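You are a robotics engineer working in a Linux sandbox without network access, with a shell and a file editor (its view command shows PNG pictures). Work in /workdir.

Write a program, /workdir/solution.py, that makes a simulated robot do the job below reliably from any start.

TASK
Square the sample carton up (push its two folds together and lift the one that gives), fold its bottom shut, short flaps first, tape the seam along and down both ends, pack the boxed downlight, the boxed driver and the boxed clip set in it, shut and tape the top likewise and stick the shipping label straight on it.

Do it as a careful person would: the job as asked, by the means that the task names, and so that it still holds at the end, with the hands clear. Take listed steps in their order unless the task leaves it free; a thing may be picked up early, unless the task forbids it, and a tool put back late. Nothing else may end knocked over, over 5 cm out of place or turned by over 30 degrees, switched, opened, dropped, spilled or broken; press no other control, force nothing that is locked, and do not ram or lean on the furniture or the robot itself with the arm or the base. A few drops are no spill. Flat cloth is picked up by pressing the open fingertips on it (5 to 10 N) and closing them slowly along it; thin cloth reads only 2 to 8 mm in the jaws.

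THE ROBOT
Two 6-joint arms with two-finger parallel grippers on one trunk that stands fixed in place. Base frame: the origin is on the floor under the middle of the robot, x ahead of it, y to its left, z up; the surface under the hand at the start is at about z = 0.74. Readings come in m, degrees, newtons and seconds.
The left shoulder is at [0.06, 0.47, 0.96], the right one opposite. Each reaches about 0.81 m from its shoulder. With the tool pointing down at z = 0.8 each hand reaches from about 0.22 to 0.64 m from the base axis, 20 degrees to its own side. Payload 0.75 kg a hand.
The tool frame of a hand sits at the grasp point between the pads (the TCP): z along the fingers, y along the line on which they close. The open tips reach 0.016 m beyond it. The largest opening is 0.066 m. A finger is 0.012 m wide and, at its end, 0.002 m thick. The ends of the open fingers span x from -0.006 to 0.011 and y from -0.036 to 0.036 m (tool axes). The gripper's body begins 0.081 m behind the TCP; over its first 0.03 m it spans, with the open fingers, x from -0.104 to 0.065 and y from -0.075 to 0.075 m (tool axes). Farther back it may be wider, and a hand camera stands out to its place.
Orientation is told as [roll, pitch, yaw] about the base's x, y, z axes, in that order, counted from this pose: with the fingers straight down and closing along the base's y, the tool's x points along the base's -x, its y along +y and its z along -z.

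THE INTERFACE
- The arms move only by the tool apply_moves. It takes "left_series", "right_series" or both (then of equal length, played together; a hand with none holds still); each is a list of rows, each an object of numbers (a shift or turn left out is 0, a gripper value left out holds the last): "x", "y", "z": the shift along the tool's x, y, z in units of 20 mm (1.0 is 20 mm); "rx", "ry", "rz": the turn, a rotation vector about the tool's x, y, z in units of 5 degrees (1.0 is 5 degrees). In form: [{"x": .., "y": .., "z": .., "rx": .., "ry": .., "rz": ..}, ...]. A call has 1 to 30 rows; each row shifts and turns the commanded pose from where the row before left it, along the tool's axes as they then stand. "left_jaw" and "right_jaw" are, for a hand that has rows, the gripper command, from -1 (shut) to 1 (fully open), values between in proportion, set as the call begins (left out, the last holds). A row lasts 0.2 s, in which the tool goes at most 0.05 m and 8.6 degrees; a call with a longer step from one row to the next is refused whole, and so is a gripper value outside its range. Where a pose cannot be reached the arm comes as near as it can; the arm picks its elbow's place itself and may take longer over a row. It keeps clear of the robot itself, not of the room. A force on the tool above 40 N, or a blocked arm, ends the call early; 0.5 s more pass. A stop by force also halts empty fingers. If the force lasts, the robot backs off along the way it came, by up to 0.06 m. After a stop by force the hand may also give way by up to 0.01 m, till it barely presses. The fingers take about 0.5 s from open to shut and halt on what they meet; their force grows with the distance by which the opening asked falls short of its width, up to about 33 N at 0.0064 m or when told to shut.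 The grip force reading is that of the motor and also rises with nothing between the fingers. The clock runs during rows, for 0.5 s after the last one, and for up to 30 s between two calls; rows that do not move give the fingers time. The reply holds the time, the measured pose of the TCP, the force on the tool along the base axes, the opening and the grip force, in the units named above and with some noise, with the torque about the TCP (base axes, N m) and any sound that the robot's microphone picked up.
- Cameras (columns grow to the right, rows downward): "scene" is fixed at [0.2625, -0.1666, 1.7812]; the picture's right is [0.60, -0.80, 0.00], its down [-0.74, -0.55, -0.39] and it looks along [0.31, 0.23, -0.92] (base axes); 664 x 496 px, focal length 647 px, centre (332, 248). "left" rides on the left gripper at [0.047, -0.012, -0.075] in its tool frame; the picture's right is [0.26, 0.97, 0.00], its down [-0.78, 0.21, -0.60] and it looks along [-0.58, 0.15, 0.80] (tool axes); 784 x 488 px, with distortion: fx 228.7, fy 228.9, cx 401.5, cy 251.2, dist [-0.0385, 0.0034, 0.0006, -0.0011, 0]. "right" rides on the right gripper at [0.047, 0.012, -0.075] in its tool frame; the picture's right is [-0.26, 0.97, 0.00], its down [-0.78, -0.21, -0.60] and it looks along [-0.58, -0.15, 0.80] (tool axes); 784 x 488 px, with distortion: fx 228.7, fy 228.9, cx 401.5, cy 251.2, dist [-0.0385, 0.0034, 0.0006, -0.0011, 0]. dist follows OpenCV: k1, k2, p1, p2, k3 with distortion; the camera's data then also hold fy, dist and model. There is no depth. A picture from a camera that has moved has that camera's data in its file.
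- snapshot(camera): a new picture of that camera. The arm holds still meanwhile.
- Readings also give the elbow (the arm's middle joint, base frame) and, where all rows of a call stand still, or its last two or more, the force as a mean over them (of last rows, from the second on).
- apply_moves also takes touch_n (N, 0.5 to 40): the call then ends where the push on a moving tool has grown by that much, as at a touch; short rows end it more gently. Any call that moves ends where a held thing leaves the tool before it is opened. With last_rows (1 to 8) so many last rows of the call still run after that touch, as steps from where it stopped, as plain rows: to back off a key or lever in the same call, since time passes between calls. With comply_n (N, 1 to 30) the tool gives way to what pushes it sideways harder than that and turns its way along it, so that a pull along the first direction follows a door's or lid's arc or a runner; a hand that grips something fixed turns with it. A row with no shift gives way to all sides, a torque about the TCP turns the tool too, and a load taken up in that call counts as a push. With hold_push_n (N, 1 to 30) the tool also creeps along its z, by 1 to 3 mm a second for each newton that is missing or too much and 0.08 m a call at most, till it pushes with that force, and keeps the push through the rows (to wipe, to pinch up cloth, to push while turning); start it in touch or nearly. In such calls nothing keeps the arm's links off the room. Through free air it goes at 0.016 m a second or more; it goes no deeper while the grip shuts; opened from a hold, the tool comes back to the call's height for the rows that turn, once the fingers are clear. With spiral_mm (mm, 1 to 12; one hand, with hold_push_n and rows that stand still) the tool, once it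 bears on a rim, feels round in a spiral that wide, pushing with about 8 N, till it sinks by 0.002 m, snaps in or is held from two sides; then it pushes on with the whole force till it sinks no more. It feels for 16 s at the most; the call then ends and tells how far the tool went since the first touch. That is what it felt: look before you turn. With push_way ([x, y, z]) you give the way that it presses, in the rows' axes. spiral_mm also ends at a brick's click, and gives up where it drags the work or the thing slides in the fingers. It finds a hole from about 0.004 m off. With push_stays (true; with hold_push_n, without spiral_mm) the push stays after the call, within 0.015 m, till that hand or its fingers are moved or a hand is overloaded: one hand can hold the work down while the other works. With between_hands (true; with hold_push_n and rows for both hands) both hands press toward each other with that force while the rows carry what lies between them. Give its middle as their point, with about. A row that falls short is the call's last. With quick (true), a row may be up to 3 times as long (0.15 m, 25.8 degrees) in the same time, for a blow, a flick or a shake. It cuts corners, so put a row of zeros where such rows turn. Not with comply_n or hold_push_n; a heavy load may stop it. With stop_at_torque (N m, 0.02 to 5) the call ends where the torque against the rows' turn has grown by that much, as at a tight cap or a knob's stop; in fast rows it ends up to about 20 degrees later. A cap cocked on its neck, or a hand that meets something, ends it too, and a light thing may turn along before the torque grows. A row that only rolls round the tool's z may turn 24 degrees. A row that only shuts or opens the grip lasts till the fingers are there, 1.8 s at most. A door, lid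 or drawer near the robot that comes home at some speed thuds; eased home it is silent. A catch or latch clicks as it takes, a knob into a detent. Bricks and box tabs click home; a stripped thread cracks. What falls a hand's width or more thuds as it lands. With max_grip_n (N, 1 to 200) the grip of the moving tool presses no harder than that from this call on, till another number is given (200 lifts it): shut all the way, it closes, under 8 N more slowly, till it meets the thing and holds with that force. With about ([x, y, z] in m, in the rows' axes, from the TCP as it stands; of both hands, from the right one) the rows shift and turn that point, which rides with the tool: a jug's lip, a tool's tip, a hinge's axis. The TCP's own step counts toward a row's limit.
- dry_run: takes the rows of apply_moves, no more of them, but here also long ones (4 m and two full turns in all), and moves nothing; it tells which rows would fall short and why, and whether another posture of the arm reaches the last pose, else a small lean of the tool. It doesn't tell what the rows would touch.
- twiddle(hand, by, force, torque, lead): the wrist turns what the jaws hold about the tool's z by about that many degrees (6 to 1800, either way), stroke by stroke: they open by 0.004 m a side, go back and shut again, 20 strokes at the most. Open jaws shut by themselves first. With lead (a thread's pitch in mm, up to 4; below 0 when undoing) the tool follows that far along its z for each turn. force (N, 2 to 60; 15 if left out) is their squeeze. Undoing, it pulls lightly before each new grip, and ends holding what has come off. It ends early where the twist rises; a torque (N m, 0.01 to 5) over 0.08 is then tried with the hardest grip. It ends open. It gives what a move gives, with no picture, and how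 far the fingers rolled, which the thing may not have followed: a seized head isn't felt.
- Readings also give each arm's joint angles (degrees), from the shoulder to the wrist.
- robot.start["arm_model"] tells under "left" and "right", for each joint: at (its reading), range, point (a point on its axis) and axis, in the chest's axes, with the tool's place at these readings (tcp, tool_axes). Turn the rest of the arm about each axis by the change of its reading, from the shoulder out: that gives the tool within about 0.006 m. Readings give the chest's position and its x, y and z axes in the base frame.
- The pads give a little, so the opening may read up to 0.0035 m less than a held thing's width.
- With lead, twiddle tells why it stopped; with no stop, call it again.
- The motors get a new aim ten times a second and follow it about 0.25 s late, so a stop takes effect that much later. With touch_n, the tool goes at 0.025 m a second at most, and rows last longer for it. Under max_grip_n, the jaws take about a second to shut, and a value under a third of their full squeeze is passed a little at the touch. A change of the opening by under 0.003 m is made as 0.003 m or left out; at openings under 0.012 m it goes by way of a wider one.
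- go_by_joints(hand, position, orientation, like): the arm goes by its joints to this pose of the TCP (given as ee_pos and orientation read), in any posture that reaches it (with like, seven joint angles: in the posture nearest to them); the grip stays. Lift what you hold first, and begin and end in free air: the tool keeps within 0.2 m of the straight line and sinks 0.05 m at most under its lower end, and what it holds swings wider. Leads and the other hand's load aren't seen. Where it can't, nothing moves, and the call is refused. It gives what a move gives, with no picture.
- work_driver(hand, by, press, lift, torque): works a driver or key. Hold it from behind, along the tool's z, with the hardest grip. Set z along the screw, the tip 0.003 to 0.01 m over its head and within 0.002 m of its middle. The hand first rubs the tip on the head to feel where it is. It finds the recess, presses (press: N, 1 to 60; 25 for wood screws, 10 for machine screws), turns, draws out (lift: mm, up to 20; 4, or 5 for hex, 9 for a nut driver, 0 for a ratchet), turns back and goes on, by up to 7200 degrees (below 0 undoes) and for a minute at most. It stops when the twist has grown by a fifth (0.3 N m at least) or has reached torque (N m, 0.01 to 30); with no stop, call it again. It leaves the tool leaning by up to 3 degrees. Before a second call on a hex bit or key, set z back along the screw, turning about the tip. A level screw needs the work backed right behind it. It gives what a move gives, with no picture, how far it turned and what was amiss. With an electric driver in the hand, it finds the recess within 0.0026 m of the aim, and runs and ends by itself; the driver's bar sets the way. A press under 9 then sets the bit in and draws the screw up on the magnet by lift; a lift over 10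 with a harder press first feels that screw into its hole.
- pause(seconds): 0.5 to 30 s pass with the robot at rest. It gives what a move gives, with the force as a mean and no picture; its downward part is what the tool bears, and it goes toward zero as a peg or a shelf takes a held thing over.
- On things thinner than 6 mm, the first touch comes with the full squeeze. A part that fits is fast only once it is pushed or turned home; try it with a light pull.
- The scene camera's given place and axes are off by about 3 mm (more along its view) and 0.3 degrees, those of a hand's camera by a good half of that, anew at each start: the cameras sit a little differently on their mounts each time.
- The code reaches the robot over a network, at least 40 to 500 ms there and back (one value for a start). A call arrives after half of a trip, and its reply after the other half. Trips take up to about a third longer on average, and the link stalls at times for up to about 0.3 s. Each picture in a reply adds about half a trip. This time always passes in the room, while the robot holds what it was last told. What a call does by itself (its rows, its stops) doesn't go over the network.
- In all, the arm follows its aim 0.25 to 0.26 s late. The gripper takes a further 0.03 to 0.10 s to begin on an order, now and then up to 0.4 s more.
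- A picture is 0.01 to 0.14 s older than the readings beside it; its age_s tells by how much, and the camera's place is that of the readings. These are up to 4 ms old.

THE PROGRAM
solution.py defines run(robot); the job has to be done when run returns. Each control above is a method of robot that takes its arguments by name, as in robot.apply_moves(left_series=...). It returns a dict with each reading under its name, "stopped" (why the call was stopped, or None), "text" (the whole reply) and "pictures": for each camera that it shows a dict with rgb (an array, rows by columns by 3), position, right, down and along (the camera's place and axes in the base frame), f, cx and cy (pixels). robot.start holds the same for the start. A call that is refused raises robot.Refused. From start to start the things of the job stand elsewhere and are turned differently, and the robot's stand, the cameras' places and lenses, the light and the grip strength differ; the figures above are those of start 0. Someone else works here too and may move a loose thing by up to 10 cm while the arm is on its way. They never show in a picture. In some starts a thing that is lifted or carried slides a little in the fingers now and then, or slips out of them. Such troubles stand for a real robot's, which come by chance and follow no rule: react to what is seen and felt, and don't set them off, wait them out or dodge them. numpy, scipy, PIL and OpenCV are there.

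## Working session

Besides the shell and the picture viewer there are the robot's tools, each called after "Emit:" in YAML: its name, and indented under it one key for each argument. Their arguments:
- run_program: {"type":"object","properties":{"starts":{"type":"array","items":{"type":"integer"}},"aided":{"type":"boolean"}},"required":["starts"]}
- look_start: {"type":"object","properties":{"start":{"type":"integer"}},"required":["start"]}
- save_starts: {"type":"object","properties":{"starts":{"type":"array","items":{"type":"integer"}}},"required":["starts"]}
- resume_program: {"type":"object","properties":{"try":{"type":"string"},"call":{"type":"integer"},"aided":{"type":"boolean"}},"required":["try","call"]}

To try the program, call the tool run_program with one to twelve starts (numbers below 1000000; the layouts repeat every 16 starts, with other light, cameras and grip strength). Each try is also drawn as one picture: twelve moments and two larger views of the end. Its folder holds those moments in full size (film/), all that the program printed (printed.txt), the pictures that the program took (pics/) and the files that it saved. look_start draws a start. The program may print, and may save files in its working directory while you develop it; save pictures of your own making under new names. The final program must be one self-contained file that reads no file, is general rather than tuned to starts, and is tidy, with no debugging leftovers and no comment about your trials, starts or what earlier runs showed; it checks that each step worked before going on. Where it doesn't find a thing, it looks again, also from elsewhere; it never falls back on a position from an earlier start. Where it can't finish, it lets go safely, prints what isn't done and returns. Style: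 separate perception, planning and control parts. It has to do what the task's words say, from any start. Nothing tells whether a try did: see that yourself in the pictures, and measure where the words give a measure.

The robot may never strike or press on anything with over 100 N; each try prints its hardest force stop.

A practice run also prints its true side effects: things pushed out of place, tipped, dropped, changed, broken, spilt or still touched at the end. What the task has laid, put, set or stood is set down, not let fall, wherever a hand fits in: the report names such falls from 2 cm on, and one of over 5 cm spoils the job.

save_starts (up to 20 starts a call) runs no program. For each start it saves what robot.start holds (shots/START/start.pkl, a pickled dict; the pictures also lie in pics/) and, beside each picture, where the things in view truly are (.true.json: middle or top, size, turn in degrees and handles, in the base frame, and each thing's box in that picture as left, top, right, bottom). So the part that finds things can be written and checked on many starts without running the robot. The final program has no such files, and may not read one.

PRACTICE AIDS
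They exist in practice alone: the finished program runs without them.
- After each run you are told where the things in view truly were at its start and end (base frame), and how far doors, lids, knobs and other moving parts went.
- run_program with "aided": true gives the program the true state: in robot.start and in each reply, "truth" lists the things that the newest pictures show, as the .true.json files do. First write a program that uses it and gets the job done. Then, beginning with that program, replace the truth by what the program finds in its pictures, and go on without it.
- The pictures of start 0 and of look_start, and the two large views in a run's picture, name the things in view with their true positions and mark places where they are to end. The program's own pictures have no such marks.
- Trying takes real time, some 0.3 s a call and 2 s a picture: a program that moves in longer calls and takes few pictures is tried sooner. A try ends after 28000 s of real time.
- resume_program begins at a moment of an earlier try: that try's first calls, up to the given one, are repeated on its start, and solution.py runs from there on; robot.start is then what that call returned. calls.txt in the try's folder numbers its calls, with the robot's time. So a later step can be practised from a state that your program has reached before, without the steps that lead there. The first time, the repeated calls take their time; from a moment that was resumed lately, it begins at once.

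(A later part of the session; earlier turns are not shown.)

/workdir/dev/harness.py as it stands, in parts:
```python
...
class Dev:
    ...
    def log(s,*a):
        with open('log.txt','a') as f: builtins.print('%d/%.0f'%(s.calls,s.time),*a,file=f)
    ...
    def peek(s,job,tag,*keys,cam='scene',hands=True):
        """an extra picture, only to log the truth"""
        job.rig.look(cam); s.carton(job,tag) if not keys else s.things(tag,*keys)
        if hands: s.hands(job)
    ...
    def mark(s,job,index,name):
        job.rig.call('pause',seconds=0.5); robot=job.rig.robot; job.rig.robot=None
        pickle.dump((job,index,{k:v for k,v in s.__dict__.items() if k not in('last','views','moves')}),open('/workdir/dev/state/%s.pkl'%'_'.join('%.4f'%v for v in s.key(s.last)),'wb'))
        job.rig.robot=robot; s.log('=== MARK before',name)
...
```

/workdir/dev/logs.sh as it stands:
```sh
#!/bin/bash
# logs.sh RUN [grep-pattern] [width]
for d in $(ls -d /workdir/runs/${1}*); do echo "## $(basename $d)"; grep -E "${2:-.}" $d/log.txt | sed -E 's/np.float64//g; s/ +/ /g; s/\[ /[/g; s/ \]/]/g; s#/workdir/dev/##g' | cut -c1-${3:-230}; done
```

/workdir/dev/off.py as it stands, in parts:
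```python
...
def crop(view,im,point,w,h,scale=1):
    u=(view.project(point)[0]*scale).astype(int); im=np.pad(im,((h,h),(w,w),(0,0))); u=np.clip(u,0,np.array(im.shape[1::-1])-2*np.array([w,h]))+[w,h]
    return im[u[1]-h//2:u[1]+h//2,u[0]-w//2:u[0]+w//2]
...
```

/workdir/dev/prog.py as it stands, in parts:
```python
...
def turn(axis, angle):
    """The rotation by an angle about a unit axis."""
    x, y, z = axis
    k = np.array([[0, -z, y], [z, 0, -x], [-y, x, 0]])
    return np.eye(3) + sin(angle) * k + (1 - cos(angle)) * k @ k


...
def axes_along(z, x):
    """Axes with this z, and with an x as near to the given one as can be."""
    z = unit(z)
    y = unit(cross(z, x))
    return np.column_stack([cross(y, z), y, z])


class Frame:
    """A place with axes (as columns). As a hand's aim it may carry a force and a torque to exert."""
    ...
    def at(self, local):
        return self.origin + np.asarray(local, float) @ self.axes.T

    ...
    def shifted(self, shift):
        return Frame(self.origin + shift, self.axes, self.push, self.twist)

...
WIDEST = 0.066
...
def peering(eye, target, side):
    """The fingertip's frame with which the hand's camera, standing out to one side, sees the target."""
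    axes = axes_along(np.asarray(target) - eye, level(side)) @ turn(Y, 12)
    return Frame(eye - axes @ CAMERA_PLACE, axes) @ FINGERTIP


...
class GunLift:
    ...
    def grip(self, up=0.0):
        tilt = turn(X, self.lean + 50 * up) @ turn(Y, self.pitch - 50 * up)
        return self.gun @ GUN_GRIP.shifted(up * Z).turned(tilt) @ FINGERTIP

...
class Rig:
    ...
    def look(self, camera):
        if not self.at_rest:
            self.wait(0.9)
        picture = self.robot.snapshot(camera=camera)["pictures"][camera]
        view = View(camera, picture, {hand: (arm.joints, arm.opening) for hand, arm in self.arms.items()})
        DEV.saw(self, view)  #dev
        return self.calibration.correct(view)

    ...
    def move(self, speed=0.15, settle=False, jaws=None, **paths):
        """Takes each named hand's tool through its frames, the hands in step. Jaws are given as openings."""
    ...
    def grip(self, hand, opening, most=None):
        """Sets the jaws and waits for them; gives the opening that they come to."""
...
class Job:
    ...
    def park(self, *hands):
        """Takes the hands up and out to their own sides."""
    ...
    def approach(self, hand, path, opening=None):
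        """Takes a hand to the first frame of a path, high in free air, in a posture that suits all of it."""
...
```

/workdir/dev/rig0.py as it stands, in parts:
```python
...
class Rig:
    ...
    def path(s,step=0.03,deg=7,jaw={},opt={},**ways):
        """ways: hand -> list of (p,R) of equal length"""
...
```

```bash
cd /workdir && cat dev/src/30_perception.py
```

```text
# ======================================================================================
# Perception: pictures, colours and outlines
# ======================================================================================

@dataclass(frozen=True)
class Colour:
    """A colour as log(R/G) and log(G/B), counted from the table's, which cancels light and cast."""
    chroma: tuple
    stray: float
    strongest: float = 3.5
    dimmest: float = 0.28
    on_dark: bool = False
    stickers: bool = False


CARD = Colour((0.16, 0.19), 0.06)
WHITE = Colour((-0.033, -0.072), 0.045, strongest=2.8, dimmest=0.45)
PAPER = Colour((-0.045, -0.10), 0.05, strongest=2.0, dimmest=0.8, on_dark=True)
BLUE = Colour((-0.42, -0.5), 0.14, dimmest=0.15, stickers=True)
YELLOW = Colour((0.12, 1.05), 0.17, stickers=True)
RED = Colour((0.7, -0.03), 0.13, dimmest=0.2)
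HUB = replace(RED, on_dark=True)
GLOSSY_RED = Colour((0.15, -0.12), 0.3, strongest=9.0, dimmest=0.22, on_dark=True)
TAPE = Colour((0.36, 0.46), 0.1, dimmest=0.2)

# The top view of the table, on which pictures are laid out.
CELL = 0.004
PLAN_X, PLAN_Y = np.arange(0.12, 0.88, CELL), np.arange(-0.66, 0.58, CELL)
GRID = np.dstack(np.meshgrid(PLAN_X, PLAN_Y, indexing="ij"))


class View:
    """One picture, with its colours, the place of its camera, and each arm's joints and opening."""

    def __init__(self, camera, picture, arms):
        self.camera, self.arms = camera, arms
        axes = Rotation.from_matrix(np.column_stack([picture[k] for k in ("right", "down", "along")])).as_matrix()
        self.given = self.frame = Frame(picture["position"], axes)
        self.focal = np.array([picture["f"], picture.get("fy", picture["f"])])
        self.centre = np.array([picture["cx"], picture["cy"]]) - 0.5
        self.distortion = np.array(picture.get("dist", [0.0] * 5), float)
        soft = cv2.GaussianBlur(np.asarray(picture["rgb"], np.float32)[..., :3], (0, 0), 0.7) + 4
        self.light, self.chroma = soft.mean(2), -np.diff(np.log(soft), axis=2)
        self.tint, self.level, self.bias = np.zeros(2), 160.0, 0.0
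        self.clear = np.ones(self.light.shape, np.uint8)
        self.rgb = np.asarray(picture["rgb"])[..., :3]  #dev

    def project(self, points, frame=None):
        p = (frame or self.frame).local(np.atleast_2d(points))
        x, y = (p[:, :2] / np.maximum(p[:, 2:], 0.4 * np.linalg.norm(p, axis=1)[:, None])).T
        k1, k2, p1, p2, k3 = self.distortion
        r = x * x + y * y
        s = 1 + r * (k1 + r * (k2 + r * k3))
        bent = [x * s + 2 * p1 * x * y + p2 * (r + 2 * x * x), y * s + p1 * (r + 2 * y * y) + 2 * p2 * x * y]
        return np.column_stack(bent) * self.focal + self.centre

    def rays(self, pixels):
        straight = cv2.undistortPoints(((pixels - self.centre) / self.focal)[:, None], np.eye(3), self.distortion)
        return np.insert(straight[:, 0], 2, 1.0, axis=1) @ self.frame.axes.T

    def sees(self, points, border=3):
        p, at = self.frame.local(np.atleast_2d(points)), self.project(points)
        inside = (at > border) & (at < np.array(self.light.shape[::-1]) - 1 - border)
        return (p[:, 2] > 0.42 * np.linalg.norm(p, axis=1)) & inside.all(1)

    def hide(self, solids):
        """Marks the pixels that these solids cover as telling nothing."""
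        self.clear[:] = 1
        for part in solids.blocks():
            skin = Solids([part]).skin(0.03)
            ahead = self.frame.local(skin)[:, 2] > 0.003
            if ahead.sum() >= 3:
                cv2.fillConvexPoly(self.clear, cv2.convexHull(self.project(skin[ahead]).astype(np.int32)), 0)

    def shows(self, point):
        return bool(self.sees(point)[0] and self.clear[tuple(self.project(point)[0, ::-1].astype(int))])

    def plan(self, image, height):
        """The image laid out on the table's top view at a height; zero where it shows nothing."""
        points = np.insert(GRID, 2, height, axis=2).reshape(-1, 3)
        at = np.where(self.sees(points)[:, None], self.project(points), -9).astype(np.float32)
        return cv2.remap(image.astype(np.float32), at.reshape(len(PLAN_X), -1, 2), None, cv2.INTER_LINEAR)

    def guess_tint(self):
        """The table's colour, found as the one that stands beside the carton's in the picture."""
        light, chroma = self.plan(self.light, TABLE), self.plan(self.chroma, TABLE)
        chroma = chroma[light > 70]
        bins = np.arange(-0.205, 0.6, 0.01)
        counts = cv2.GaussianBlur(np.histogram2d(*chroma.T, bins=[bins, bins])[0], (0, 0), 1.5)
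        da, db = (round(c / 0.01) for c in CARD.chroma)
        both = counts[:-da, :-db] * counts[da:, db:]
        tint = bins[list(np.unravel_index(both.argmax(), both.shape))] + 0.005
        card = chroma[(np.abs(chroma - tint - CARD.chroma) < 0.05).all(1)]
        return np.median(card, 0) - CARD.chroma if len(card) > 300 else np.full(2, np.nan)

    def set_tint(self, tint):
        self.tint = tint
        table = self.light[self.bare_table()]
        if len(table) > 2000:
            self.level = float(np.percentile(table, 60))

    def bare_table(self):
        return (np.abs(self.chroma - self.tint) < [0.045, 0.055]).all(2) & (self.light > 75)

    def layer(self, colour):
        """For each pixel, how much it has of the colour, and how sure that is: the robot is dark."""
        a, b = np.moveaxis(self.chroma - self.tint.astype(np.float32), 2, 0)
        ca, cb = colour.chroma
        size = math.hypot(ca, cb)
        along, across = (ca * a + cb * b) / size ** 2, (cb * a - ca * b) / size
        light = self.light / self.level
        share = (np.clip(along, 0, 1) * np.clip(2 - np.abs(across) / colour.stray / (0.7 + 0.3 * np.abs(along)), 0, 1)
                 * np.clip(2 * (colour.strongest - along) + 1, 0, 1) * np.clip((light - colour.dimmest) / 0.1 + 1, 0, 1))
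        if colour.stickers:
            around = cv2.morphologyEx((share > 0.6).astype(np.uint8), cv2.MORPH_CLOSE, np.ones((3, 3), np.uint8))
            outlines = cv2.findContours(around, cv2.RETR_EXTERNAL, cv2.CHAIN_APPROX_SIMPLE)[0]
            around = cv2.drawContours(around, [cv2.convexHull(outline) for outline in outlines], -1, 1, -1)
            share = np.maximum(share, cv2.erode(around, np.ones((3, 3), np.uint8)))
        sure = np.maximum(np.clip((light - max(colour.dimmest, 0.42)) / 0.1 + 0.5, 0, 1), share > 0.8)
        return share, self.clear * (np.ones_like(sure) if colour.on_dark else sure)


class Edges:
    """Where a colour really ends in a view, near samples of the outline that some solids would have."""
    FLANK = 4

    def __init__(self, view, layer, solids, reach, screen=None):
        eye, focal = view.frame.origin, view.focal[0]
        which, local, outward = solids.outline(eye, 6 / focal, 1.5 / focal)
        rays = solids.points(which, local) - eye
        keep = view.sees(eye + rays)
        if screen is not None:
            keep &= screen.hits(eye, rays) > 0.995
        which, local, outward, rays = which[keep], local[keep], outward[keep], rays[keep]
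        at = view.project(eye + rays)
        normal = (view.project(eye + rays + 1e-4 * np.cross(outward, rays)) - at)[:, ::-1] * [1, -1]
        normal *= np.sign(((view.project(eye + rays + 1e-4 * outward) - at) * normal).sum(1))[:, None]
        normal /= np.linalg.norm(normal, axis=1)[:, None] + 1e-12
        found, good, plain = self.scan(layer, at, normal, reach)
        self.view, self.expected = view, int((plain | good).sum())
        self.which, self.local, self.normal = which[good], local[good], normal[good]
        self.found = (at + found[:, None] * normal)[good]

    def scan(self, layer, at, normal, reach):
        """Along each normal: how far out the step lies, whether it is one, and whether one could show."""
        w = self.FLANK
        steps = np.arange(-reach - w, reach + w + 1)
        line = (at[:, None] + steps[None, :, None] * normal[:, None])[..., ::-1].transpose(2, 0, 1)
        share, sure = (map_coordinates(image, line, order=1) for image in layer)
        total = np.cumsum(np.pad((2 * share - 1) * sure, ((0, 0), (1, 0))), 1)
        mid = np.arange(w, len(steps) - w)
        score = (total[:, mid] - total[:, mid - w] - total[:, mid + w + 1] + total[:, mid + 1]) / (2 * w)
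        best = np.argmax(score - 0.15 * np.abs(steps[mid]) / reach, 1)
        rows, window = np.arange(len(best))[:, None], mid[best][:, None] + np.arange(-w, w + 1)
        step = share[rows, window]
        high, low = step[:, :2].mean(1)[:, None], step[:, -2:].mean(1)[:, None]
        width = np.clip((step[:, 1:-1] - low) / np.maximum(high - low, 0.1), -0.2, 1.2).sum(1)
        good = (score[rows[:, 0], best] > 0.5) & (sure[rows, window].min(1) > 0.3)
        return steps[mid[best]] - w + 0.5 + width, good, sure[:, reach:reach + 2 * w + 1].min(1) > 0.5

    def misses(self, solids, frame=None):
        """By how many pixels the outline of the solids lies outside the edges found."""
        at = self.view.project(solids.points(self.which, self.local), frame)
        return ((at - self.found) * self.normal).sum(1) - self.view.bias


def robust_fit(misses, numbers, prior, spread, noise):
    """The numbers near the prior that make most misses small, and how uncertain each of them stays."""
    for _ in range(2):
        miss = misses(numbers)
        slope = np.column_stack([(misses(numbers + 1e-3 * step) - miss) / 1e-3 for step in np.diag(spread)])
        change = np.zeros(len(numbers))
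        for widen in (4, 3, 2, 1.5, 1, 1, 1):
            weight = 0.3 / ((widen * noise) ** 2 + (miss + slope @ change) ** 2)
            normal = slope.T @ (weight[:, None] * slope) + np.eye(len(numbers))
            change = np.linalg.solve(normal, (prior - numbers) / spread - slope.T @ (weight * miss))
        numbers = numbers + change * spread
    return numbers, np.sqrt(np.diag(np.linalg.inv(normal))) * spread


@dataclass
class Fit:
    """A fitted shape: its numbers, their uncertainty, and how much of its outline the pictures bear out."""
    numbers: np.ndarray
    doubt: np.ndarray
    matched: int
    expected: int

    @property
    def share(self):
        return self.matched / max(self.expected, 1)

    @property
    def merit(self):
        return self.matched - 0.5 * (self.expected - self.matched)


def fit_outline(views, colours, shape, prior, spread, reaches=(12, 6, 4), screen=None):
    """Fits the numbers from which shape() makes solids, one set for each colour, to the views."""
    prior, spread = np.array(prior, float), np.array(spread, float)
    layers = [(view, k, view.layer(colour)) for view in views for k, colour in enumerate(colours)]
    numbers = prior

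    def misses(values):
        parts = shape(values)
        return np.concatenate([found.misses(parts[k]) for k, found in edges])

    for reach in reaches:
        solids = shape(numbers)
        screens = [[part for part in solids + [screen] if part is not None and part is not own] for own in solids]
        edges = [(k, Edges(view, layer, solids[k], reach, sum(screens[k][1:], screens[k][0]) if screens[k] else None))
                 for view, k, layer in layers]
        numbers, doubt = robust_fit(misses, numbers, prior, spread, max(0.5, reach / 8))
    matched = int((np.abs(misses(numbers)) < 0.45 * reaches[-1]).sum())
    return Fit(numbers, doubt, matched, sum(found.expected for _, found in edges))


def shadow(solids, eye, height, middle, radius=None):
    """What the solids cover on the top view at a height, seen from the eye, in cells round the middle."""
    corners = np.array(list(itertools.product((-1, 1), repeat=3)))
    cells = []
    for centre, axes, half in solids.blocks():
        rays = centre + (corners * half) @ axes.T - eye
        spots = eye + rays * ((height - eye[2]) / np.minimum(rays[:, 2:], -0.03))
        cells.append(np.clip((spots - middle)[:, 1::-1] / CELL, -90, 90))
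    radius = radius or int(np.abs(cells).max()) + 8
    image = np.zeros((2 * radius + 1, 2 * radius + 1), np.uint8)
    for spots in cells:
        cv2.fillConvexPoly(image, cv2.convexHull(np.rint((spots + radius) * 8).astype(np.int32)), 1, shift=3)
    return image


def peaks(scores, yaws, count):
    """The x, y and yaw of the highest scores on the top view, well apart from each other."""
    places = []
    while len(places) < count and scores.max() > 0:
        k, i, j = np.unravel_index(scores.argmax(), scores.shape)
        places.append(np.array([PLAN_X[i], PLAN_Y[j], yaws[k]]))
        scores[:, np.hypot(*(GRID - places[-1][:2]).T).T < 0.05] = 0
    return places


def cover_score(plan, solids, eye, height, middle):
    """For each cell: how well the solids, moved there from the middle, cover what the plan holds."""
    inside = shadow(solids, eye, height, middle)
    rim = cv2.dilate(inside, np.ones((7, 7), np.uint8)) - inside
    core = cv2.erode(inside, np.ones((9, 9), np.uint8))
    return cv2.filter2D(plan, -1, (inside - 0.7 * core - rim).astype(np.float32), borderType=cv2.BORDER_CONSTANT)


def evidence(view, colour, height):
    share, sure = view.layer(colour)
    return view.plan((2 * share - 1) * sure, height)


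def search_table(views, colours, shape, height, yaws, count):
    """The likeliest places of a low thing, from a top view in which the steepest looks count most."""
    steep = [(1 + ((GRID - view.frame.origin[:2]) ** 2).sum(2) / (view.frame.origin[2] - height) ** 2) ** -3
             * view.plan(view.clear, height) for view in views]
    plans = [(sum(weight * evidence(view, colour, height) for view, weight in zip(views, steep))
              / (sum(steep) + 0.05)).astype(np.float32) for colour in colours]
    scores = [sum(cover_score(plan, solids, 100 * Z, height, ZERO) for plan, solids in zip(plans, shape([0, 0, yaw])))
              for yaw in yaws]
    return peaks(np.array(scores), yaws, count)


def search_near(views, colours, shape, height, yaws, near, within, count=1):
    """The likeliest places of a thing near a given one, from its outline as each camera would see it."""
    middle = np.r_[near[:2], height]
    plans = [(view.frame.origin, k, evidence(view, colour, height)) for view in views for k, colour in enumerate(colours)]
    scores = []
    for yaw in yaws:
        parts = shape([*near[:2], yaw])
        scores.append(sum(cover_score(plan, parts[k], eye, height, middle) for eye, k, plan in plans))
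    scores = np.array(scores)
    scores[:, np.hypot(*(GRID - near[:2]).T).T > within] = 0
    return peaks(scores, yaws, count)


# ======================================================================================
# Perception: where the hands and the cameras truly are
# ======================================================================================

class Calibration:
    """Each arm's joint offsets, foot and camera mount, the scene camera's error, and the cameras' colours."""
    ARM_SPREAD = [2, 0.6, 0.6, 3, 2, 4] + [0.003] * 3 + [0.0016] * 3 + [0.18] * 3
    SCENE_SPREAD = [0.004] * 3 + [0.3] * 3
    SPREAD = np.array(ARM_SPREAD * 2 + SCENE_SPREAD + [0.5] * 3)
    CAMERAS = HANDS + ("scene",)

    def __init__(self, numbers=None):
        self.numbers = np.zeros(len(self.SPREAD)) if numbers is None else numbers
        self.tints = {}

    def of_arm(self, hand):
        """Joint offsets, shift of the foot, error of the camera's mount."""
        first = HANDS.index(hand) * len(self.ARM_SPREAD)
        return np.split(self.numbers[first:first + len(self.ARM_SPREAD)], [6, 9])

    def true_tcp(self, hand, joints):
        offsets, foot, _ = self.of_arm(hand)
        return Posture(hand, joints + offsets).tcp.shifted(foot)

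    def camera_frame(self, view):
        if view.camera == "scene":
            return view.given.nudged(self.numbers[-9:-3])
        joints = view.arms[view.camera][0]
        mount = Posture(view.camera, joints).tcp.inverse() @ view.given
        return self.true_tcp(view.camera, joints) @ mount.nudged(self.of_arm(view.camera)[2])

    def edge_bias(self, view):
        return self.numbers[-3:][self.CAMERAS.index(view.camera)]

    def correct(self, view):
        view.frame, view.bias = self.camera_frame(view), self.edge_bias(view)
        left, right = (arm_solids(hand, joints + self.of_arm(hand)[0], opening).placed(Frame(self.of_arm(hand)[1]))
                       for hand, (joints, opening) in view.arms.items())
        view.hide(left + right)
        view.set_tint(self.tints[view.camera] if view.camera in self.tints else view.guess_tint())
        return view

    def learn_tints(self, views):
        for camera in {view.camera for view in views}:
            self.tints[camera] = np.nanmedian([view.guess_tint() for view in views if view.camera == camera], 0)


def aim_camera(view, solids):
    """Moves a view's camera till the solids of card fit its picture; gives the edges that it then finds."""
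    layer, start, change = view.layer(CARD), view.frame, np.zeros(6)
    for reach in (40, 25, 12, 6, 4):
        view.frame = start.nudged(change)
        edges = Edges(view, layer, solids, reach)
        change, _ = robust_fit(lambda c: edges.misses(solids, start.nudged(c)), change, np.zeros(6),
                               np.array([0.01] * 3 + [3.0] * 3), max(0.5, reach / 8))
    return edges


def calibrate(calibration, views, place):
    """Fits the calibration and the flat carton's x, y and yaw together, to views of that carton.

    Gives the carton's place and, for each view, the share of the outline that then fits.
    """
    def misses(values):
        trial, solids = Calibration(values[3:]), flat_carton(*values[:3]).solids()
        return np.concatenate([found.misses(solids, trial.camera_frame(found.view)) + found.view.bias
                               - trial.edge_bias(found.view) for found in edges])

    calibration.learn_tints(views)
    prior, spread = np.r_[place, np.zeros(len(Calibration.SPREAD))], np.r_[0.02, 0.02, 3.0, Calibration.SPREAD]
    numbers = np.r_[place, calibration.numbers]
    edges = [aim_camera(calibration.correct(view), flat_carton(*place).solids()) for view in views]
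    for noise, reach in ((3.0, 8), (0.8, 4), (0.4, 4)):
        numbers, _ = robust_fit(misses, numbers, prior, spread, noise)
        calibration.numbers, solids = numbers[3:], flat_carton(*numbers[:3]).solids()
        edges = [Edges(calibration.correct(view), view.layer(CARD), solids, reach) for view in views]
    return numbers[:3], [(np.abs(found.misses(solids)) < 1.5).sum() / max(found.expected, 30) for found in edges]


# ======================================================================================
# Perception: the things
# ======================================================================================

BOX_COLOURS = {"downlight": WHITE, "driver": BLUE, "clip set": YELLOW}
GUN_COLOURS = [RED, HUB, HUB, TAPE]


def nearest_views(views, point, count=7):
    return sorted((view for view in views if view.sees(point)[0]),
                  key=lambda view: norm(view.frame.origin - point) + 1.0 * (not view.shows(point)))[:count]


def fit_place(views, colours, shape, height, place):
    """The fit of x, y and yaw from a rough place, or None where the pictures do not bear it out."""
    views = nearest_views(views, np.r_[place[:2], height])
    fit = views and fit_outline(views, colours, shape, place, [0.012, 0.012, 6])
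    return fit if fit and fit.share > 0.65 and fit.matched >= 15 and fit.doubt[:2].max() < 0.003 else None


def locate(views, colours, shapes, height, yaws, near=None):
    """Finds a thing on the table, near a place or anywhere. It may lie in several ways, each with its shape.

    Gives the number of the way and the thing's x, y and yaw, or None.
    """
    def guesses(shape):
        for spot in search_table(views, colours, shape, height, yaws, 5) if near is None else [near]:
            yield spot
            close = nearest_views(views, np.r_[spot[:2], height], 3)
            yield from close and search_near(close, colours, shape, height, yaws, spot, 0.06 if near is None else 0.14)

    found = []
    for way, shape in enumerate(shapes):
        for guess in guesses(shape):
            fit = fit_place(views, colours, shape, height, guess)
            if fit:
                DEV.fit = fit if not found or fit.share > max(found)[0] else DEV.fit  #dev
                found.append((fit.share, way, tuple(fit.numbers)))
                if fit.share > 0.85:
                    return way, fit.numbers
    return (max(found)[1], np.array(max(found)[2])) if found else None


def find_flat_carton(views, near=None):
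    """The flat carton's x, y and yaw, or None."""
    found = locate(views, [CARD], [lambda v: [flat_carton(*v).solids()]], TABLE, np.arange(30, 151, 4), near)
    return found and found[1]


def find_box(views, name, near=None, floor=TABLE):
    """The named box where it lies, on a broad or on a narrow side, or None."""
    length, wide, high = BOX_SIZES[name]
    sizes = [(length, wide, high), (length, high, wide)]
    shapes = [lambda v, size=size: [lying_box(size, *v, floor).solids()] for size in sizes]
    found = locate(views, [BOX_COLOURS[name]], shapes, floor + 0.8 * high, np.arange(0, 180, 9), near)
    return found and lying_box(sizes[found[0]], *found[1], floor)


def gun_parts(frame):
    return [part.placed(frame) for part in [GUN_HANDLE, *GUN_HUBS, GUN_ROLL]]


def find_gun(views, near=None):
    """The frame of the tape gun where it lies on the table, on either side, or None."""
    shapes = [lambda v, over=over: gun_parts(lying_gun(*v, over)) for over in (False, True)]
    found = locate(views, GUN_COLOURS, shapes, TABLE + 0.045, np.arange(-180, 180, 8), near)
    return found and lying_gun(*found[1], found[0])


def find_label(views):
    """The frame of the label on its feeder, or None. It is the white patch with the dark feeder round it."""
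    height, yaws = TABLE + FEEDER_HEIGHT, np.arange(-60, 61, 6)
    paper = sum(view.plan(view.layer(PAPER)[0] * view.clear, height) for view in views)
    dark = sum(view.plan((view.light < 0.55 * view.level) * view.clear, height) for view in views)
    scores = []
    for yaw in yaws:
        white, feeder = (shadow(part.placed(standing(0, 0, height, yaw)), 100 * Z, height, ZERO, 32).astype(np.float32)
                         for part in (LABEL, FEEDER))
        scores.append(cv2.filter2D(paper, -1, white) * cv2.filter2D(dark, -1, feeder * (1 - white)))
    for place in peaks(np.array(scores), yaws, 5):
        fit = fit_place(views, [PAPER], lambda v: [LABEL.placed(standing(*v[:2], height, v[2]))], height, place)
        DEV.fit = fit  #dev
        if fit:
            return standing(*fit.numbers[:2], height, fit.numbers[2])
    return None


def find_table(views):
    """The table's front edge (x), its left edge (y), and a frame at the foot of the leaflet that stands on it."""
    votes = np.zeros(GRID.shape[:2])
    for view in views:
        table = view.bare_table() | (view.layer(CARD)[0] > 0.6)
        votes += view.plan(np.where(table, 1.0, -0.5 * (view.light > 0.5 * view.level) - 0.02) * view.clear, TABLE)
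    table = cv2.medianBlur((votes > 0).astype(np.uint8), 5) > 0
    front = PLAN_X[np.argmax(table[:, np.abs(PLAN_Y) < 0.35].mean(1) > 0.5)]
    left = PLAN_Y[::-1][np.argmax(table[np.abs(PLAN_X - 0.48) < 0.18].mean(0)[::-1] > 0.4)]
    yaws, scores = np.arange(-20, 21, 1.5), []
    for yaw in yaws:
        before, behind = (shadow(Solids([block([x, -LEAFLET_HALF, 0], [x + 0.012, LEAFLET_HALF, 0])]).placed(
            standing(0, 0, TABLE, yaw)), 100 * Z, TABLE, ZERO, 56).astype(np.float32) for x in (-0.014, 0.002))
        scores.append(cv2.filter2D(table.astype(np.float32), -1, before / before.sum() - behind / behind.sum()))
    x, y, yaw = peaks(np.array(scores) * (GRID[..., 0] > 0.5), yaws, 1)[0]
    return front, left, standing(x, y, TABLE, yaw)


def fit_carton(views, make, numbers, spread, height, screen=None, within=0.05):
    """Fits a carton that make() builds from numbers, of which the first three are x, y and yaw."""
    def shape(values):
        return [make(*values).solids()]

    numbers = np.array(numbers, float)
    places = search_near(views, [CARD], lambda place: shape(np.r_[place, numbers[3:]]), height,
                         numbers[2] + np.arange(-20, 21, 4), numbers, within)
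    fits = [fit_outline(views, [CARD], shape, np.r_[place, numbers[3:]], [0.012, 0.012, 6] + list(spread),
                        (14, 8, 5, 4), screen) for place in [numbers[:3]] + places]
    return max(fits, key=lambda fit: fit.merit)


def fit_held_gun(close, afar, ideal, hang):
    """How the gun hangs in the jaws, from the hand's view and the scene's, and from how it last hung.

    The jaws let it slide a little and turn about the grip. The rim of the hub gives another first guess.
    """
    def parts(numbers):
        gun = ideal @ hanging(numbers)
        return [part.placed(gun) for part in (GUN_HANDLE, *GUN_HUBS, GUN_TAPE)]

    def rim_misses(numbers):
        gun = ideal @ hanging(numbers)
        eye, ways = gun.local(close.frame.origin), close.rays(rim) @ gun.axes
        spots = eye + ways * (math.copysign(TAPE_HALF, eye[2]) - eye[2]) / ways[:, 2:]
        return np.r_[(np.hypot(*(spots[:, :2] - ROLL).T) - HUB_RADIUS) / 0.001, (numbers - hang) / spread]

    def refined(guess, reaches):
        return fit_outline([close, afar], [GLOSSY_RED, HUB, HUB, TAPE], parts, guess, spread, reaches)

    close.clear[:] = 1
    spread = np.array([0.005, 0.001, 0.003, 4, 6, 5])
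    blobs = cv2.findContours((close.layer(HUB)[0] > 0.5).astype(np.uint8), cv2.RETR_EXTERNAL, cv2.CHAIN_APPROX_NONE)[0]
    rim = max((blob[:, 0] for blob in blobs if blob[:, 0, 1].min() < 3), key=len, default=np.zeros((0, 2)))
    rim = rim[rim.min(1) > 3][::6]
    guesses = [hang, least_squares(rim_misses, hang, x_scale=spread, loss="soft_l1").x] if len(rim) > 15 else [hang]
    fits = [refined(guess, (30, 16, 8, 7)) for guess in guesses]
    if max(fit.share for fit in fits) < 0.55:
        fits += [refined(np.array([out, 0, -0.002, 0, droop, pry]), (30, 16, 8, 7))
                 for (out, droop), pry in itertools.product(((0.0, 0), (0.012, 12)), (-20, -12, -4, 4, 12))]
    fit = refined(max(fits, key=lambda fit: fit.merit).numbers, (12, 8, 7))
    DEV.guesses = [np.r_[f.numbers, f.matched] for f in sorted(fits, key=lambda f: -f.merit)[:3]]  #dev
    return fit
```

View /workdir/runs/080_start11/film.png

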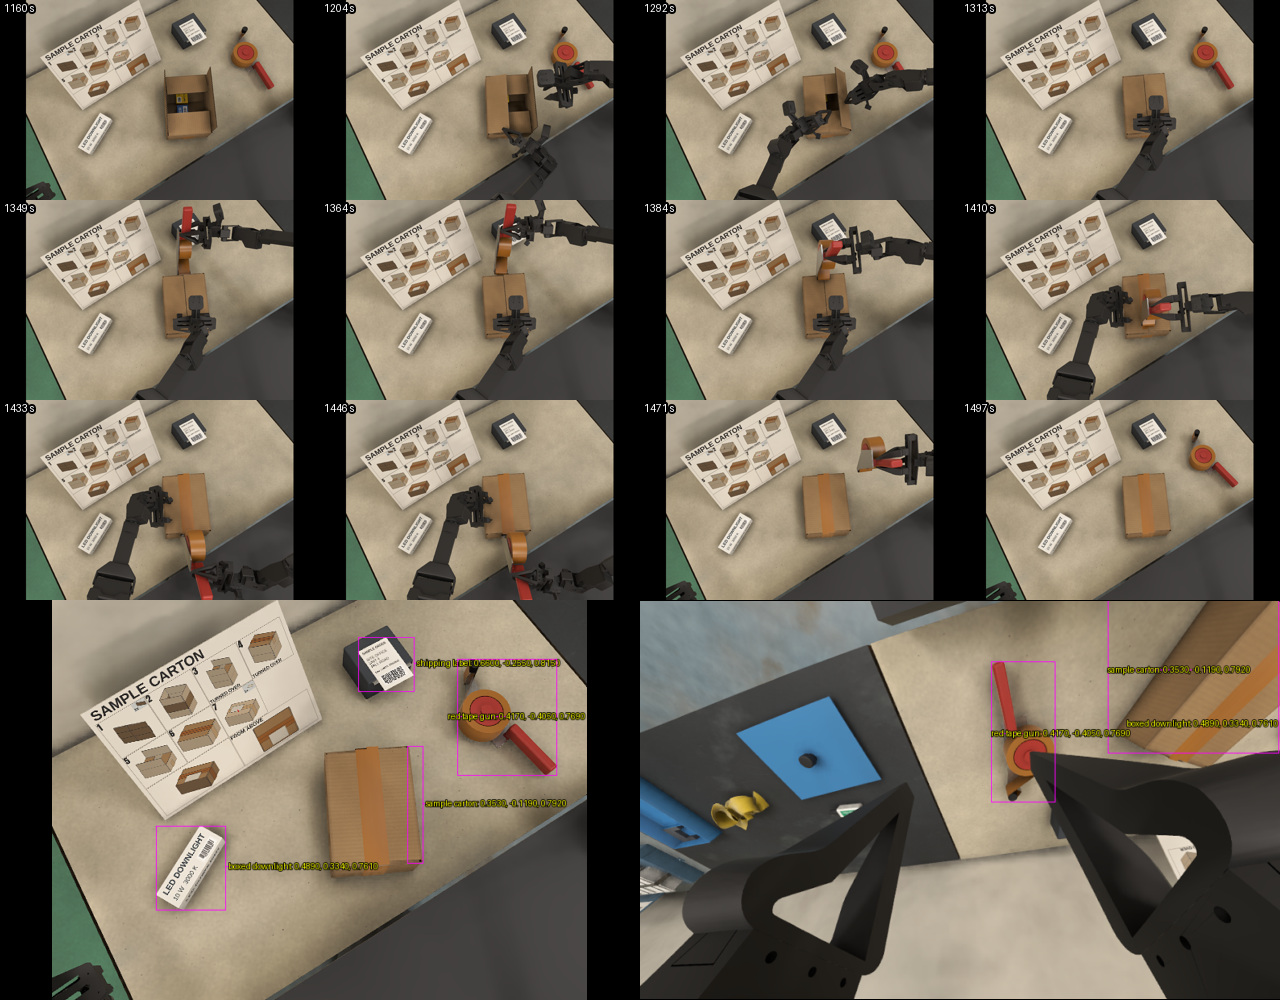

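```bash
cd /workdir
cat > solution.py <<'EOF'
import sys; sys.path.insert(0,'/workdir/dev')
import harness
from prog import *
def f(job,dev,mark):
    rig=job.rig; L=job.scene.label; dev.log(L.origin,L.yaw)
    for eye,side in (([-0.16,-0.02,0.03],270),([-0.11,-0.05,0.10],270)):
        p=peering(L.at(eye),L.at([-0.03,0,0]),side+L.yaw)
        try: job.approach('right',[p.shifted(0.08*Z),p],WIDEST); rig.move(right=[p]); rig.look('right')
        except Trouble as e: dev.log(e)
    job.park('right')
    t=job.scene.leaflet.at([0.03,-0.1,0.05]); p=peering(t+[-0.17,0.03,0.12],t,90)
    job.approach('left',[p.shifted(0.05*Z),p],WIDEST); rig.move(left=[p]); rig.look('left')
def run(robot): harness.run(robot,extra=f,skip=True)
EOF
cat dev/lastpics.py
```

```text
import sys,glob
from PIL import Image
d=sorted(glob.glob('/workdir/runs/%s*'%sys.argv[1]))[-1]; F=sorted(glob.glob(d+'/pics/*.png'))[-int(sys.argv[2]):]
ims=[]
for f in F:
    im=Image.open(f); w,h=im.size
    ims.append(im.crop((200,0,620,400)) if 'scene' not in f else im.crop((220,80,500,346)).resize((420,400),Image.BICUBIC))
o=Image.new('RGB',(420*len(ims),400)); [o.paste(x,(420*i,0)) for i,x in enumerate(ims)]; o.save('/workdir/pics/m.png')
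```

Emit:
resume_program:
  try: "080_start11"
  call: 763
  aided: true

```text
start 11: the program ran to its end; ended at 1529 s after 16 calls; force stops 0; side effects: order back top is still touched; picture: runs/081_start11/film.png
truly, at the start (base frame, m): sample carton middle [0.378, 0.009, 0.742], turned -102.0 degrees; boxed downlight middle [0.495, 0.324, 0.761], turned -60.0 degrees; sample carton inside top [0.334, 0.018, 0.828], turned -102.0 degrees; boxed driver middle [0.305, 0.422, 0.756], turned 6.0 degrees; boxed clip set middle [0.321, 0.292, 0.755], turned -37.0 degrees; shipping label middle [0.66, -0.255, 0.815], turned -91.0 degrees; sample carton back wall middle [0.343, -0.158, 0.752], turned to 178.0 degrees (shut 90.0, open 0.0); sample carton back bottom flap middle [0.251, -0.138, 0.752], turned to 0.0 degrees (shut 90.0, open 0.0); sample carton left wall middle [0.385, 0.043, 0.749], turned to 2.0 degrees (shut 90.0, open 0.0); sample carton back top flap middle [0.434, -0.177, 0.752], turned to 0.0 degrees (shut 90.0, open 0.0); sample carton front bottom flap middle [0.286, 0.028, 0.742], turned to 0.0 degrees (shut 90.0, open 0.0); sample carton left bottom flap middle [0.297, 0.062, 0.749], turned to 0.0 degrees (shut 90.0, open 0.0); sample carton front top flap middle [0.469, -0.011, 0.742], turned to 0.0 degrees (shut 90.0, open 0.0); sample carton left top flap middle [0.473, 0.024, 0.749], turned to 0.0 degrees (shut 90.0, open 0.0); leaflet middle [0.727, 0.136, 0.873], turned -86.0 degrees; red tape gun middle [0.428, -0.428, 0.769], turned -16.0 degrees
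truly, at the end (base frame, m): sample carton middle [0.357, -0.118, 0.792], turned 153.0 degrees; boxed downlight middle [0.489, 0.334, 0.761], turned -60.0 degrees; shipping label middle [0.66, -0.255, 0.815], turned -91.0 degrees; sample carton left top flap middle [0.464, -0.077, 0.839], turned to 89.9 degrees (shut 90.0, open 0.0); sample carton back wall middle [0.433, 0.038, 0.792], turned to 91.8 degrees (shut 90.0, open 0.0); sample carton left wall middle [0.503, -0.096, 0.792], turned to 88.2 degrees (shut 90.0, open 0.0); sample carton back top flap middle [0.413, 0.0, 0.843], turned to 90.2 degrees (shut 90.0, open 0.0); leaflet middle [0.727, 0.136, 0.873], turned -86.0 degrees; sample carton front top flap middle [0.377, -0.08, 0.843], turned to 90.2 degrees (shut 90.0, open 0.0); sample carton right top flap middle [0.326, -0.003, 0.839], turned to 89.9 degrees (shut 90.0, open 0.0); sample carton front bottom flap middle [0.377, -0.08, 0.742], turned to 90.0 degrees (shut 90.0, open 0.0); sample carton right wall middle [0.287, 0.016, 0.792], turned to 88.2 degrees (shut 90.0, open 0.0); label feeder middle [0.686, -0.256, 0.777], turned -91.0 degrees; red tape gun middle [0.415, -0.405, 0.769], turned 6.0 degrees
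truly, parts that move: sample carton back wall turns from 90 (shut) to 0 (open) degrees: 178 at the start, 91.8 to 178 on the way, 91.8 at the end; sample carton back bottom flap turns from 90 (shut) to 0 (open) degrees: 0 at the start, 0 to 90 on the way, 90 at the end; sample carton left wall turns from 90 (shut) to 0 (open) degrees: 2 at the start, 2 to 88.2 on the way, 88.2 at the end; sample carton back top flap turns from 90 (shut) to 0 (open) degrees: 0 at the start, -1.3 to 90.3 on the way, 90.2 at the end; sample carton front bottom flap turns from 90 (shut) to 0 (open) degrees: 0 at the start, 0 to 90 on the way, 90 at the end; sample carton left bottom flap turns from 90 (shut) to 0 (open) degrees: 0 at the start, 0 to 89.8 on the way, 89.7 at the end; sample carton front top flap turns from 90 (shut) to 0 (open) degrees: 0 at the start, -0.1 to 90.3 on the way, 90.2 at the end; sample carton left top flap turns from 90 (shut) to 0 (open) degrees: 0 at the start, 0 to 103 on the way, 89.9 at the end
```

```bash
cd /workdir && dev/logs.sh 081 . 200; python3 dev/lastpics.py 081 3
```

```text
## 081_start11
763/1497 RESUMED 2.70
763/1497 [0.7 -0.3 0.8] -0.9109874234690749
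779/1528 END real 14 s
```

```bash
cd /workdir && ls runs/081*/pics/*.png | tail -4; ./py - <<'EOF'
from PIL import Image
import glob
F=sorted(glob.glob('/workdir/runs/081*/pics/*.png'))[-3:]
ims=[Image.open(f).crop((150,0,650,400)) for f in F]
o=Image.new('RGB',(500*3,400)); [o.paste(x,(500*i,0)) for i,x in enumerate(ims)]; o.save('/workdir/pics/m.png')
EOF
```

```text
runs/081_start11/pics/839_right.png
runs/081_start11/pics/843_right.png
runs/081_start11/pics/852_left.png
```

View /workdir/pics/m.png

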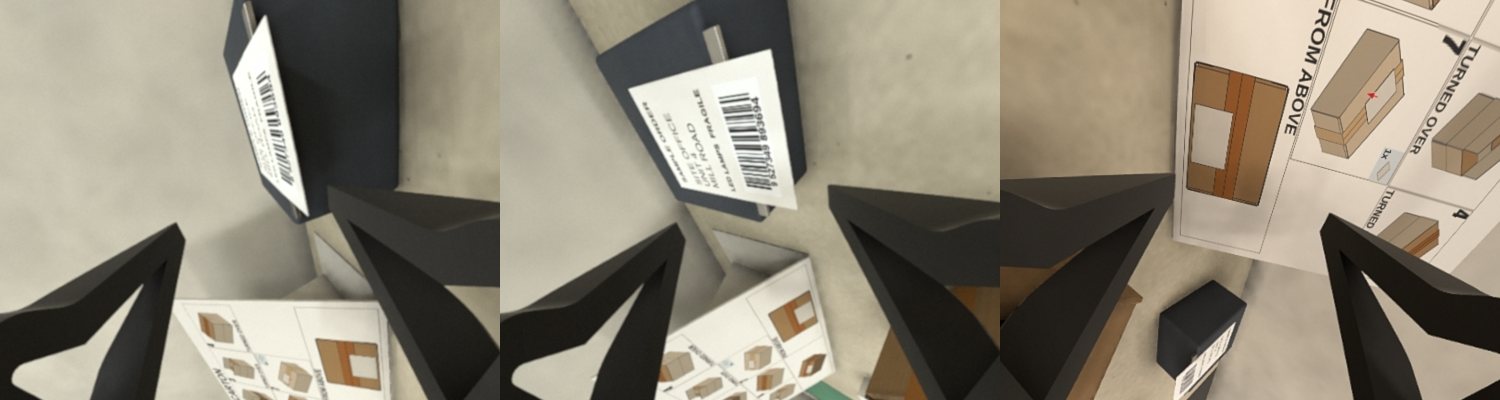

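```bash
cd /workdir && cat dev/off.py | head -40; cat > solution.py <<'EOF'
import sys; sys.path.insert(0,'/workdir/dev')
import harness
from prog import *
def f(job,dev,mark):
    rig=job.rig; L=job.scene.label
    def P(back=0,pitch=15,x=-0.045): return L@Frame([x,0,0],turn(Y,pitch)@axes_along(X,-Y))@Frame(-back*Z)
    def rep(n): dev.peek(job,n,'label'); rig.look('right')
    job.approach('right',[P(0.04).shifted(0.15*Z),P(0.04),P()],0.03)
    rig.move(right=[P(0.04)],settle=True); rep('near')
    rig.move(right=[P()],speed=0.04,settle=True); rep('at')
    rig.grip('right',0.0); rep('shut'); mark('pinched')
    for d in ([-0.01,0,0.01],[-0.02,0,0.025],[-0.03,0,0.05],[-0.06,0,0.09],[-0.12,0,0.13]):
        rig.move(right=[P().shifted(d)],speed=0.03); rep(str(d))
    mark('held')
def run(robot): harness.run(robot,extra=f,skip=True)
EOF
```

```text
"""offline helpers: load the views of a run"""
import sys; sys.path.insert(0,'/workdir/dev')
from prog import *
import prog,pickle,glob,json,time,cmodel,os
from PIL import Image
np.set_printoptions(suppress=True,linewidth=220,precision=1)
def rundir(r): return sorted(glob.glob('/workdir/runs/%s*'%r))[-1] if not r.startswith('/') else r
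class Run:
    def __init__(s,r):
        s.dir=rundir(r); d=pickle.load(open(s.dir+'/dev.pkl','rb')); s.job,s.meta,s.moves=d['job'],d['views'],d['moves']; s.cal=s.job.rig.calibration
        s.files=[f for f in sorted(glob.glob(s.dir+'/pics/*.png')) if not os.path.basename(f).startswith('000')][-len(s.meta):]
    def view(s,i,correct=True):
        m=s.meta[i]; f=s.files[i]; pic=json.load(open(f[:-4]+'.json')); pic['rgb']=np.array(Image.open(f)); assert m['camera'] in f
        v=View(m['camera'],pic,m['arms']); v.meta=m; v.call=m['call']; v.age=pic.get('age_s')
        s.cal.correct(v)
        return v
    def at(s,call): return s.view([m['call'] for m in s.meta].index(call))
    def truth(s,upto=None):
        out={}
        for m in s.meta[:upto]: out.update({t['name']:t for t in m['truth'] or []})
        return out
def draw(view,*solids,scale=1,im=None):
    im=cv2.resize(view.rgb.astype('u1'),None,fx=scale,fy=scale,interpolation=cv2.INTER_CUBIC) if im is None else im
    for S,c in zip(solids,[(0,0,255),(0,255,0),(255,0,255),(0,255,255),(255,255,0),(255,0,0)]*3):
        which,local,_=S.outline(view.frame.origin,3/view.focal[0],1.5/view.focal[0]); P=S.points(which,local)
        if len(P):
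            for u in view.project(P[view.sees(P)]): cv2.circle(im,(int((u[0]+.5)*scale),int((u[1]+.5)*scale)),1 if scale>1 else 0,c,-1)
    return im
def crop(view,im,point,w,h,scale=1):
    u=(view.project(point)[0]*scale).astype(int); im=np.pad(im,((h,h),(w,w),(0,0))); u=np.clip(u,0,np.array(im.shape[1::-1])-2*np.array([w,h]))+[w,h]
    return im[u[1]-h//2:u[1]+h//2,u[0]-w//2:u[0]+w//2]
def sheet(ims,cols,name='m'):
    h=max(i.shape[0] for i in ims); w=max(i.shape[1] for i in ims); ims=[np.pad(i,((0,h-i.shape[0]),(0,w-i.shape[1]),(0,0))) for i in ims]
    ims+=[ims[0]*0]*(-len(ims)%cols)
    Image.fromarray(np.vstack([np.hstack(ims[i:i+cols]) for i in range(0,len(ims),cols)])).save('/workdir/pics/%s.png'%name)
```

Emit:
resume_program:
  try: "080_start11"
  call: 763
  aided: true

```text
start 11: the program ran to its end; ended at 1514 s after 9 calls; force stops 1, the hardest at 40 N; side effects: order label is still touched; picture: runs/082_start11/film.png
truly, at the start (base frame, m): sample carton middle [0.378, 0.009, 0.742], turned -102.0 degrees; boxed downlight middle [0.495, 0.324, 0.761], turned -60.0 degrees; sample carton inside top [0.334, 0.018, 0.828], turned -102.0 degrees; boxed driver middle [0.305, 0.422, 0.756], turned 6.0 degrees; boxed clip set middle [0.321, 0.292, 0.755], turned -37.0 degrees; shipping label middle [0.66, -0.255, 0.815], turned -91.0 degrees; sample carton back wall middle [0.343, -0.158, 0.752], turned to 178.0 degrees (shut 90.0, open 0.0); sample carton back bottom flap middle [0.251, -0.138, 0.752], turned to 0.0 degrees (shut 90.0, open 0.0); sample carton left wall middle [0.385, 0.043, 0.749], turned to 2.0 degrees (shut 90.0, open 0.0); sample carton back top flap middle [0.434, -0.177, 0.752], turned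 to 0.0 degrees (shut 90.0, open 0.0); sample carton front bottom flap middle [0.286, 0.028, 0.742], turned to 0.0 degrees (shut 90.0, open 0.0); sample carton left bottom flap middle [0.297, 0.062, 0.749], turned to 0.0 degrees (shut 90.0, open 0.0); sample carton front top flap middle [0.469, -0.011, 0.742], turned to 0.0 degrees (shut 90.0, open 0.0); sample carton left top flap middle [0.473, 0.024, 0.749], turned to 0.0 degrees (shut 90.0, open 0.0); leaflet middle [0.727, 0.136, 0.873], turned -86.0 degrees; red tape gun middle [0.428, -0.428, 0.769], turned -16.0 degrees
truly, at the end (base frame, m): sample carton middle [0.377, -0.124, 0.792], turned 156.0 degrees; boxed downlight middle [0.489, 0.334, 0.761], turned -60.0 degrees; shipping label middle [0.66, -0.255, 0.815], turned -91.0 degrees; label feeder middle [0.686, -0.256, 0.777], turned -91.0 degrees; sample carton left wall middle [0.522, -0.093, 0.792], turned to 88.2 degrees (shut 90.0, open 0.0); sample carton left top flap middle [0.482, -0.077, 0.839], turned to 89.9 degrees (shut 90.0, open 0.0); red tape gun middle [0.415, -0.405, 0.769], turned 6.0 degrees; sample carton front top flap middle [0.395, -0.084, 0.843], turned to 90.2 degrees (shut 90.0, open 0.0); sample carton back top flap middle [0.426, -0.003, 0.843], turned to 90.2 degrees (shut 90.0, open 0.0); sample carton back wall middle [0.444, 0.037, 0.792], turned to 91.8 degrees (shut 90.0, open 0.0); sample carton right top flap middle [0.339, -0.01, 0.839], turned to 89.9 degrees (shut 90.0, open 0.0); sample carton right wall middle [0.299, 0.006, 0.792], turned to 88.2 degrees (shut 90.0, open 0.0); leaflet middle [0.727, 0.136, 0.873], turned -86.0 degrees
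truly, parts that move: sample carton back wall turns from 90 (shut) to 0 (open) degrees: 178 at the start, 91.8 to 178 on the way, 91.8 at the end; sample carton back bottom flap turns from 90 (shut) to 0 (open) degrees: 0 at the start, 0 to 0 on the way, 0 at the end; sample carton left wall turns from 90 (shut) to 0 (open) degrees: 2 at the start, 2 to 88.2 on the way, 88.2 at the end; sample carton back top flap turns from 90 (shut) to 0 (open) degrees: 0 at the start, 0 to 90.3 on the way, 90.2 at the end; sample carton front bottom flap turns from 90 (shut) to 0 (open) degrees: 0 at the start, 0 to 90 on the way, 90 at the end; sample carton left bottom flap turns from 90 (shut) to 0 (open) degrees: 0 at the start, 0 to 0 on the way, 0 at the end; sample carton front top flap turns from 90 (shut) to 0 (open) degrees: 0 at the start, 0 to 90.2 on the way, 90.2 at the end; sample carton left top flap turns from 90 (shut) to 0 (open) degrees: 0 at the start, 0 to 90 on the way, 89.9 at the end
```

```bash
cd /workdir && dev/logs.sh 082 . 200; ./py - <<'EOF'
from PIL import Image
import glob
F=sorted(glob.glob('/workdir/runs/082*/pics/*right.png'))[-8:]; S=sorted(glob.glob('/workdir/runs/082*/pics/*scene.png'))[-8:]
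o=Image.new('RGB',(300*5,500))
for i,k in enumerate((1,2,4,5,7)):
    o.paste(Image.open(F[k]).crop((230,60,530,310)),(300*i,0)); o.paste(Image.open(S[k]).crop((330,10,510,160)).resize((300,250),Image.BICUBIC),(300*i,250))
o.save('/workdir/pics/m.png')
EOF
```

```text
## 082_start11
763/1497 RESUMED 2.70
770/1512 T near shipping label [660 -255 815] yaw -91.0 tilt 0 label feeder [686 -256 777] yaw -91.0 tilt 0
770/1512 r [585 -250 835] miss [3 1 9 2 -1 0] F [-4 -1 26] op 30 q [35 41 110 -135 56 74] |
772/1514 STOPPED stopped in row 7 (right hand): the force on the tool passed its limit at 40 N (the readings are from after the stop); the commanded pose is now the measured one
772/1514 TEXT apply_moves stops so far: 1, the hardest at 40 N
772/1514 EXC File "solution.py", line 10, in f
 rig.move(right=[P()],speed=0.04,settle=True); rep('at')
 ~~~~~~~~^^^^^^^^^^^^^^^^^^^^^^^^^^^^^^^^^^^^
 File "prog.py", line 1721, in move
 self.check(self.call("apply_moves", **series), arms)
 ~~~~~~~~~~^^^^^^^^^^^^^^^^^^^^^^^^^^^^^^^^^^^^^^^^^^
 File "prog.py", line 1730, in check
 raise Trouble(f"a move was stopped: {reply['stopped']}")
prog.Trouble: a move was stopped: stopped in row 7 (right hand): the force on the tool passed its limit at 40 N (the readings are from after the stop); the commanded pose is now the measured one
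772/1514 END real 7 sTraceback (most recent call last):
  File "<stdin>", line 6, in <module>
IndexError: list index out of range
```

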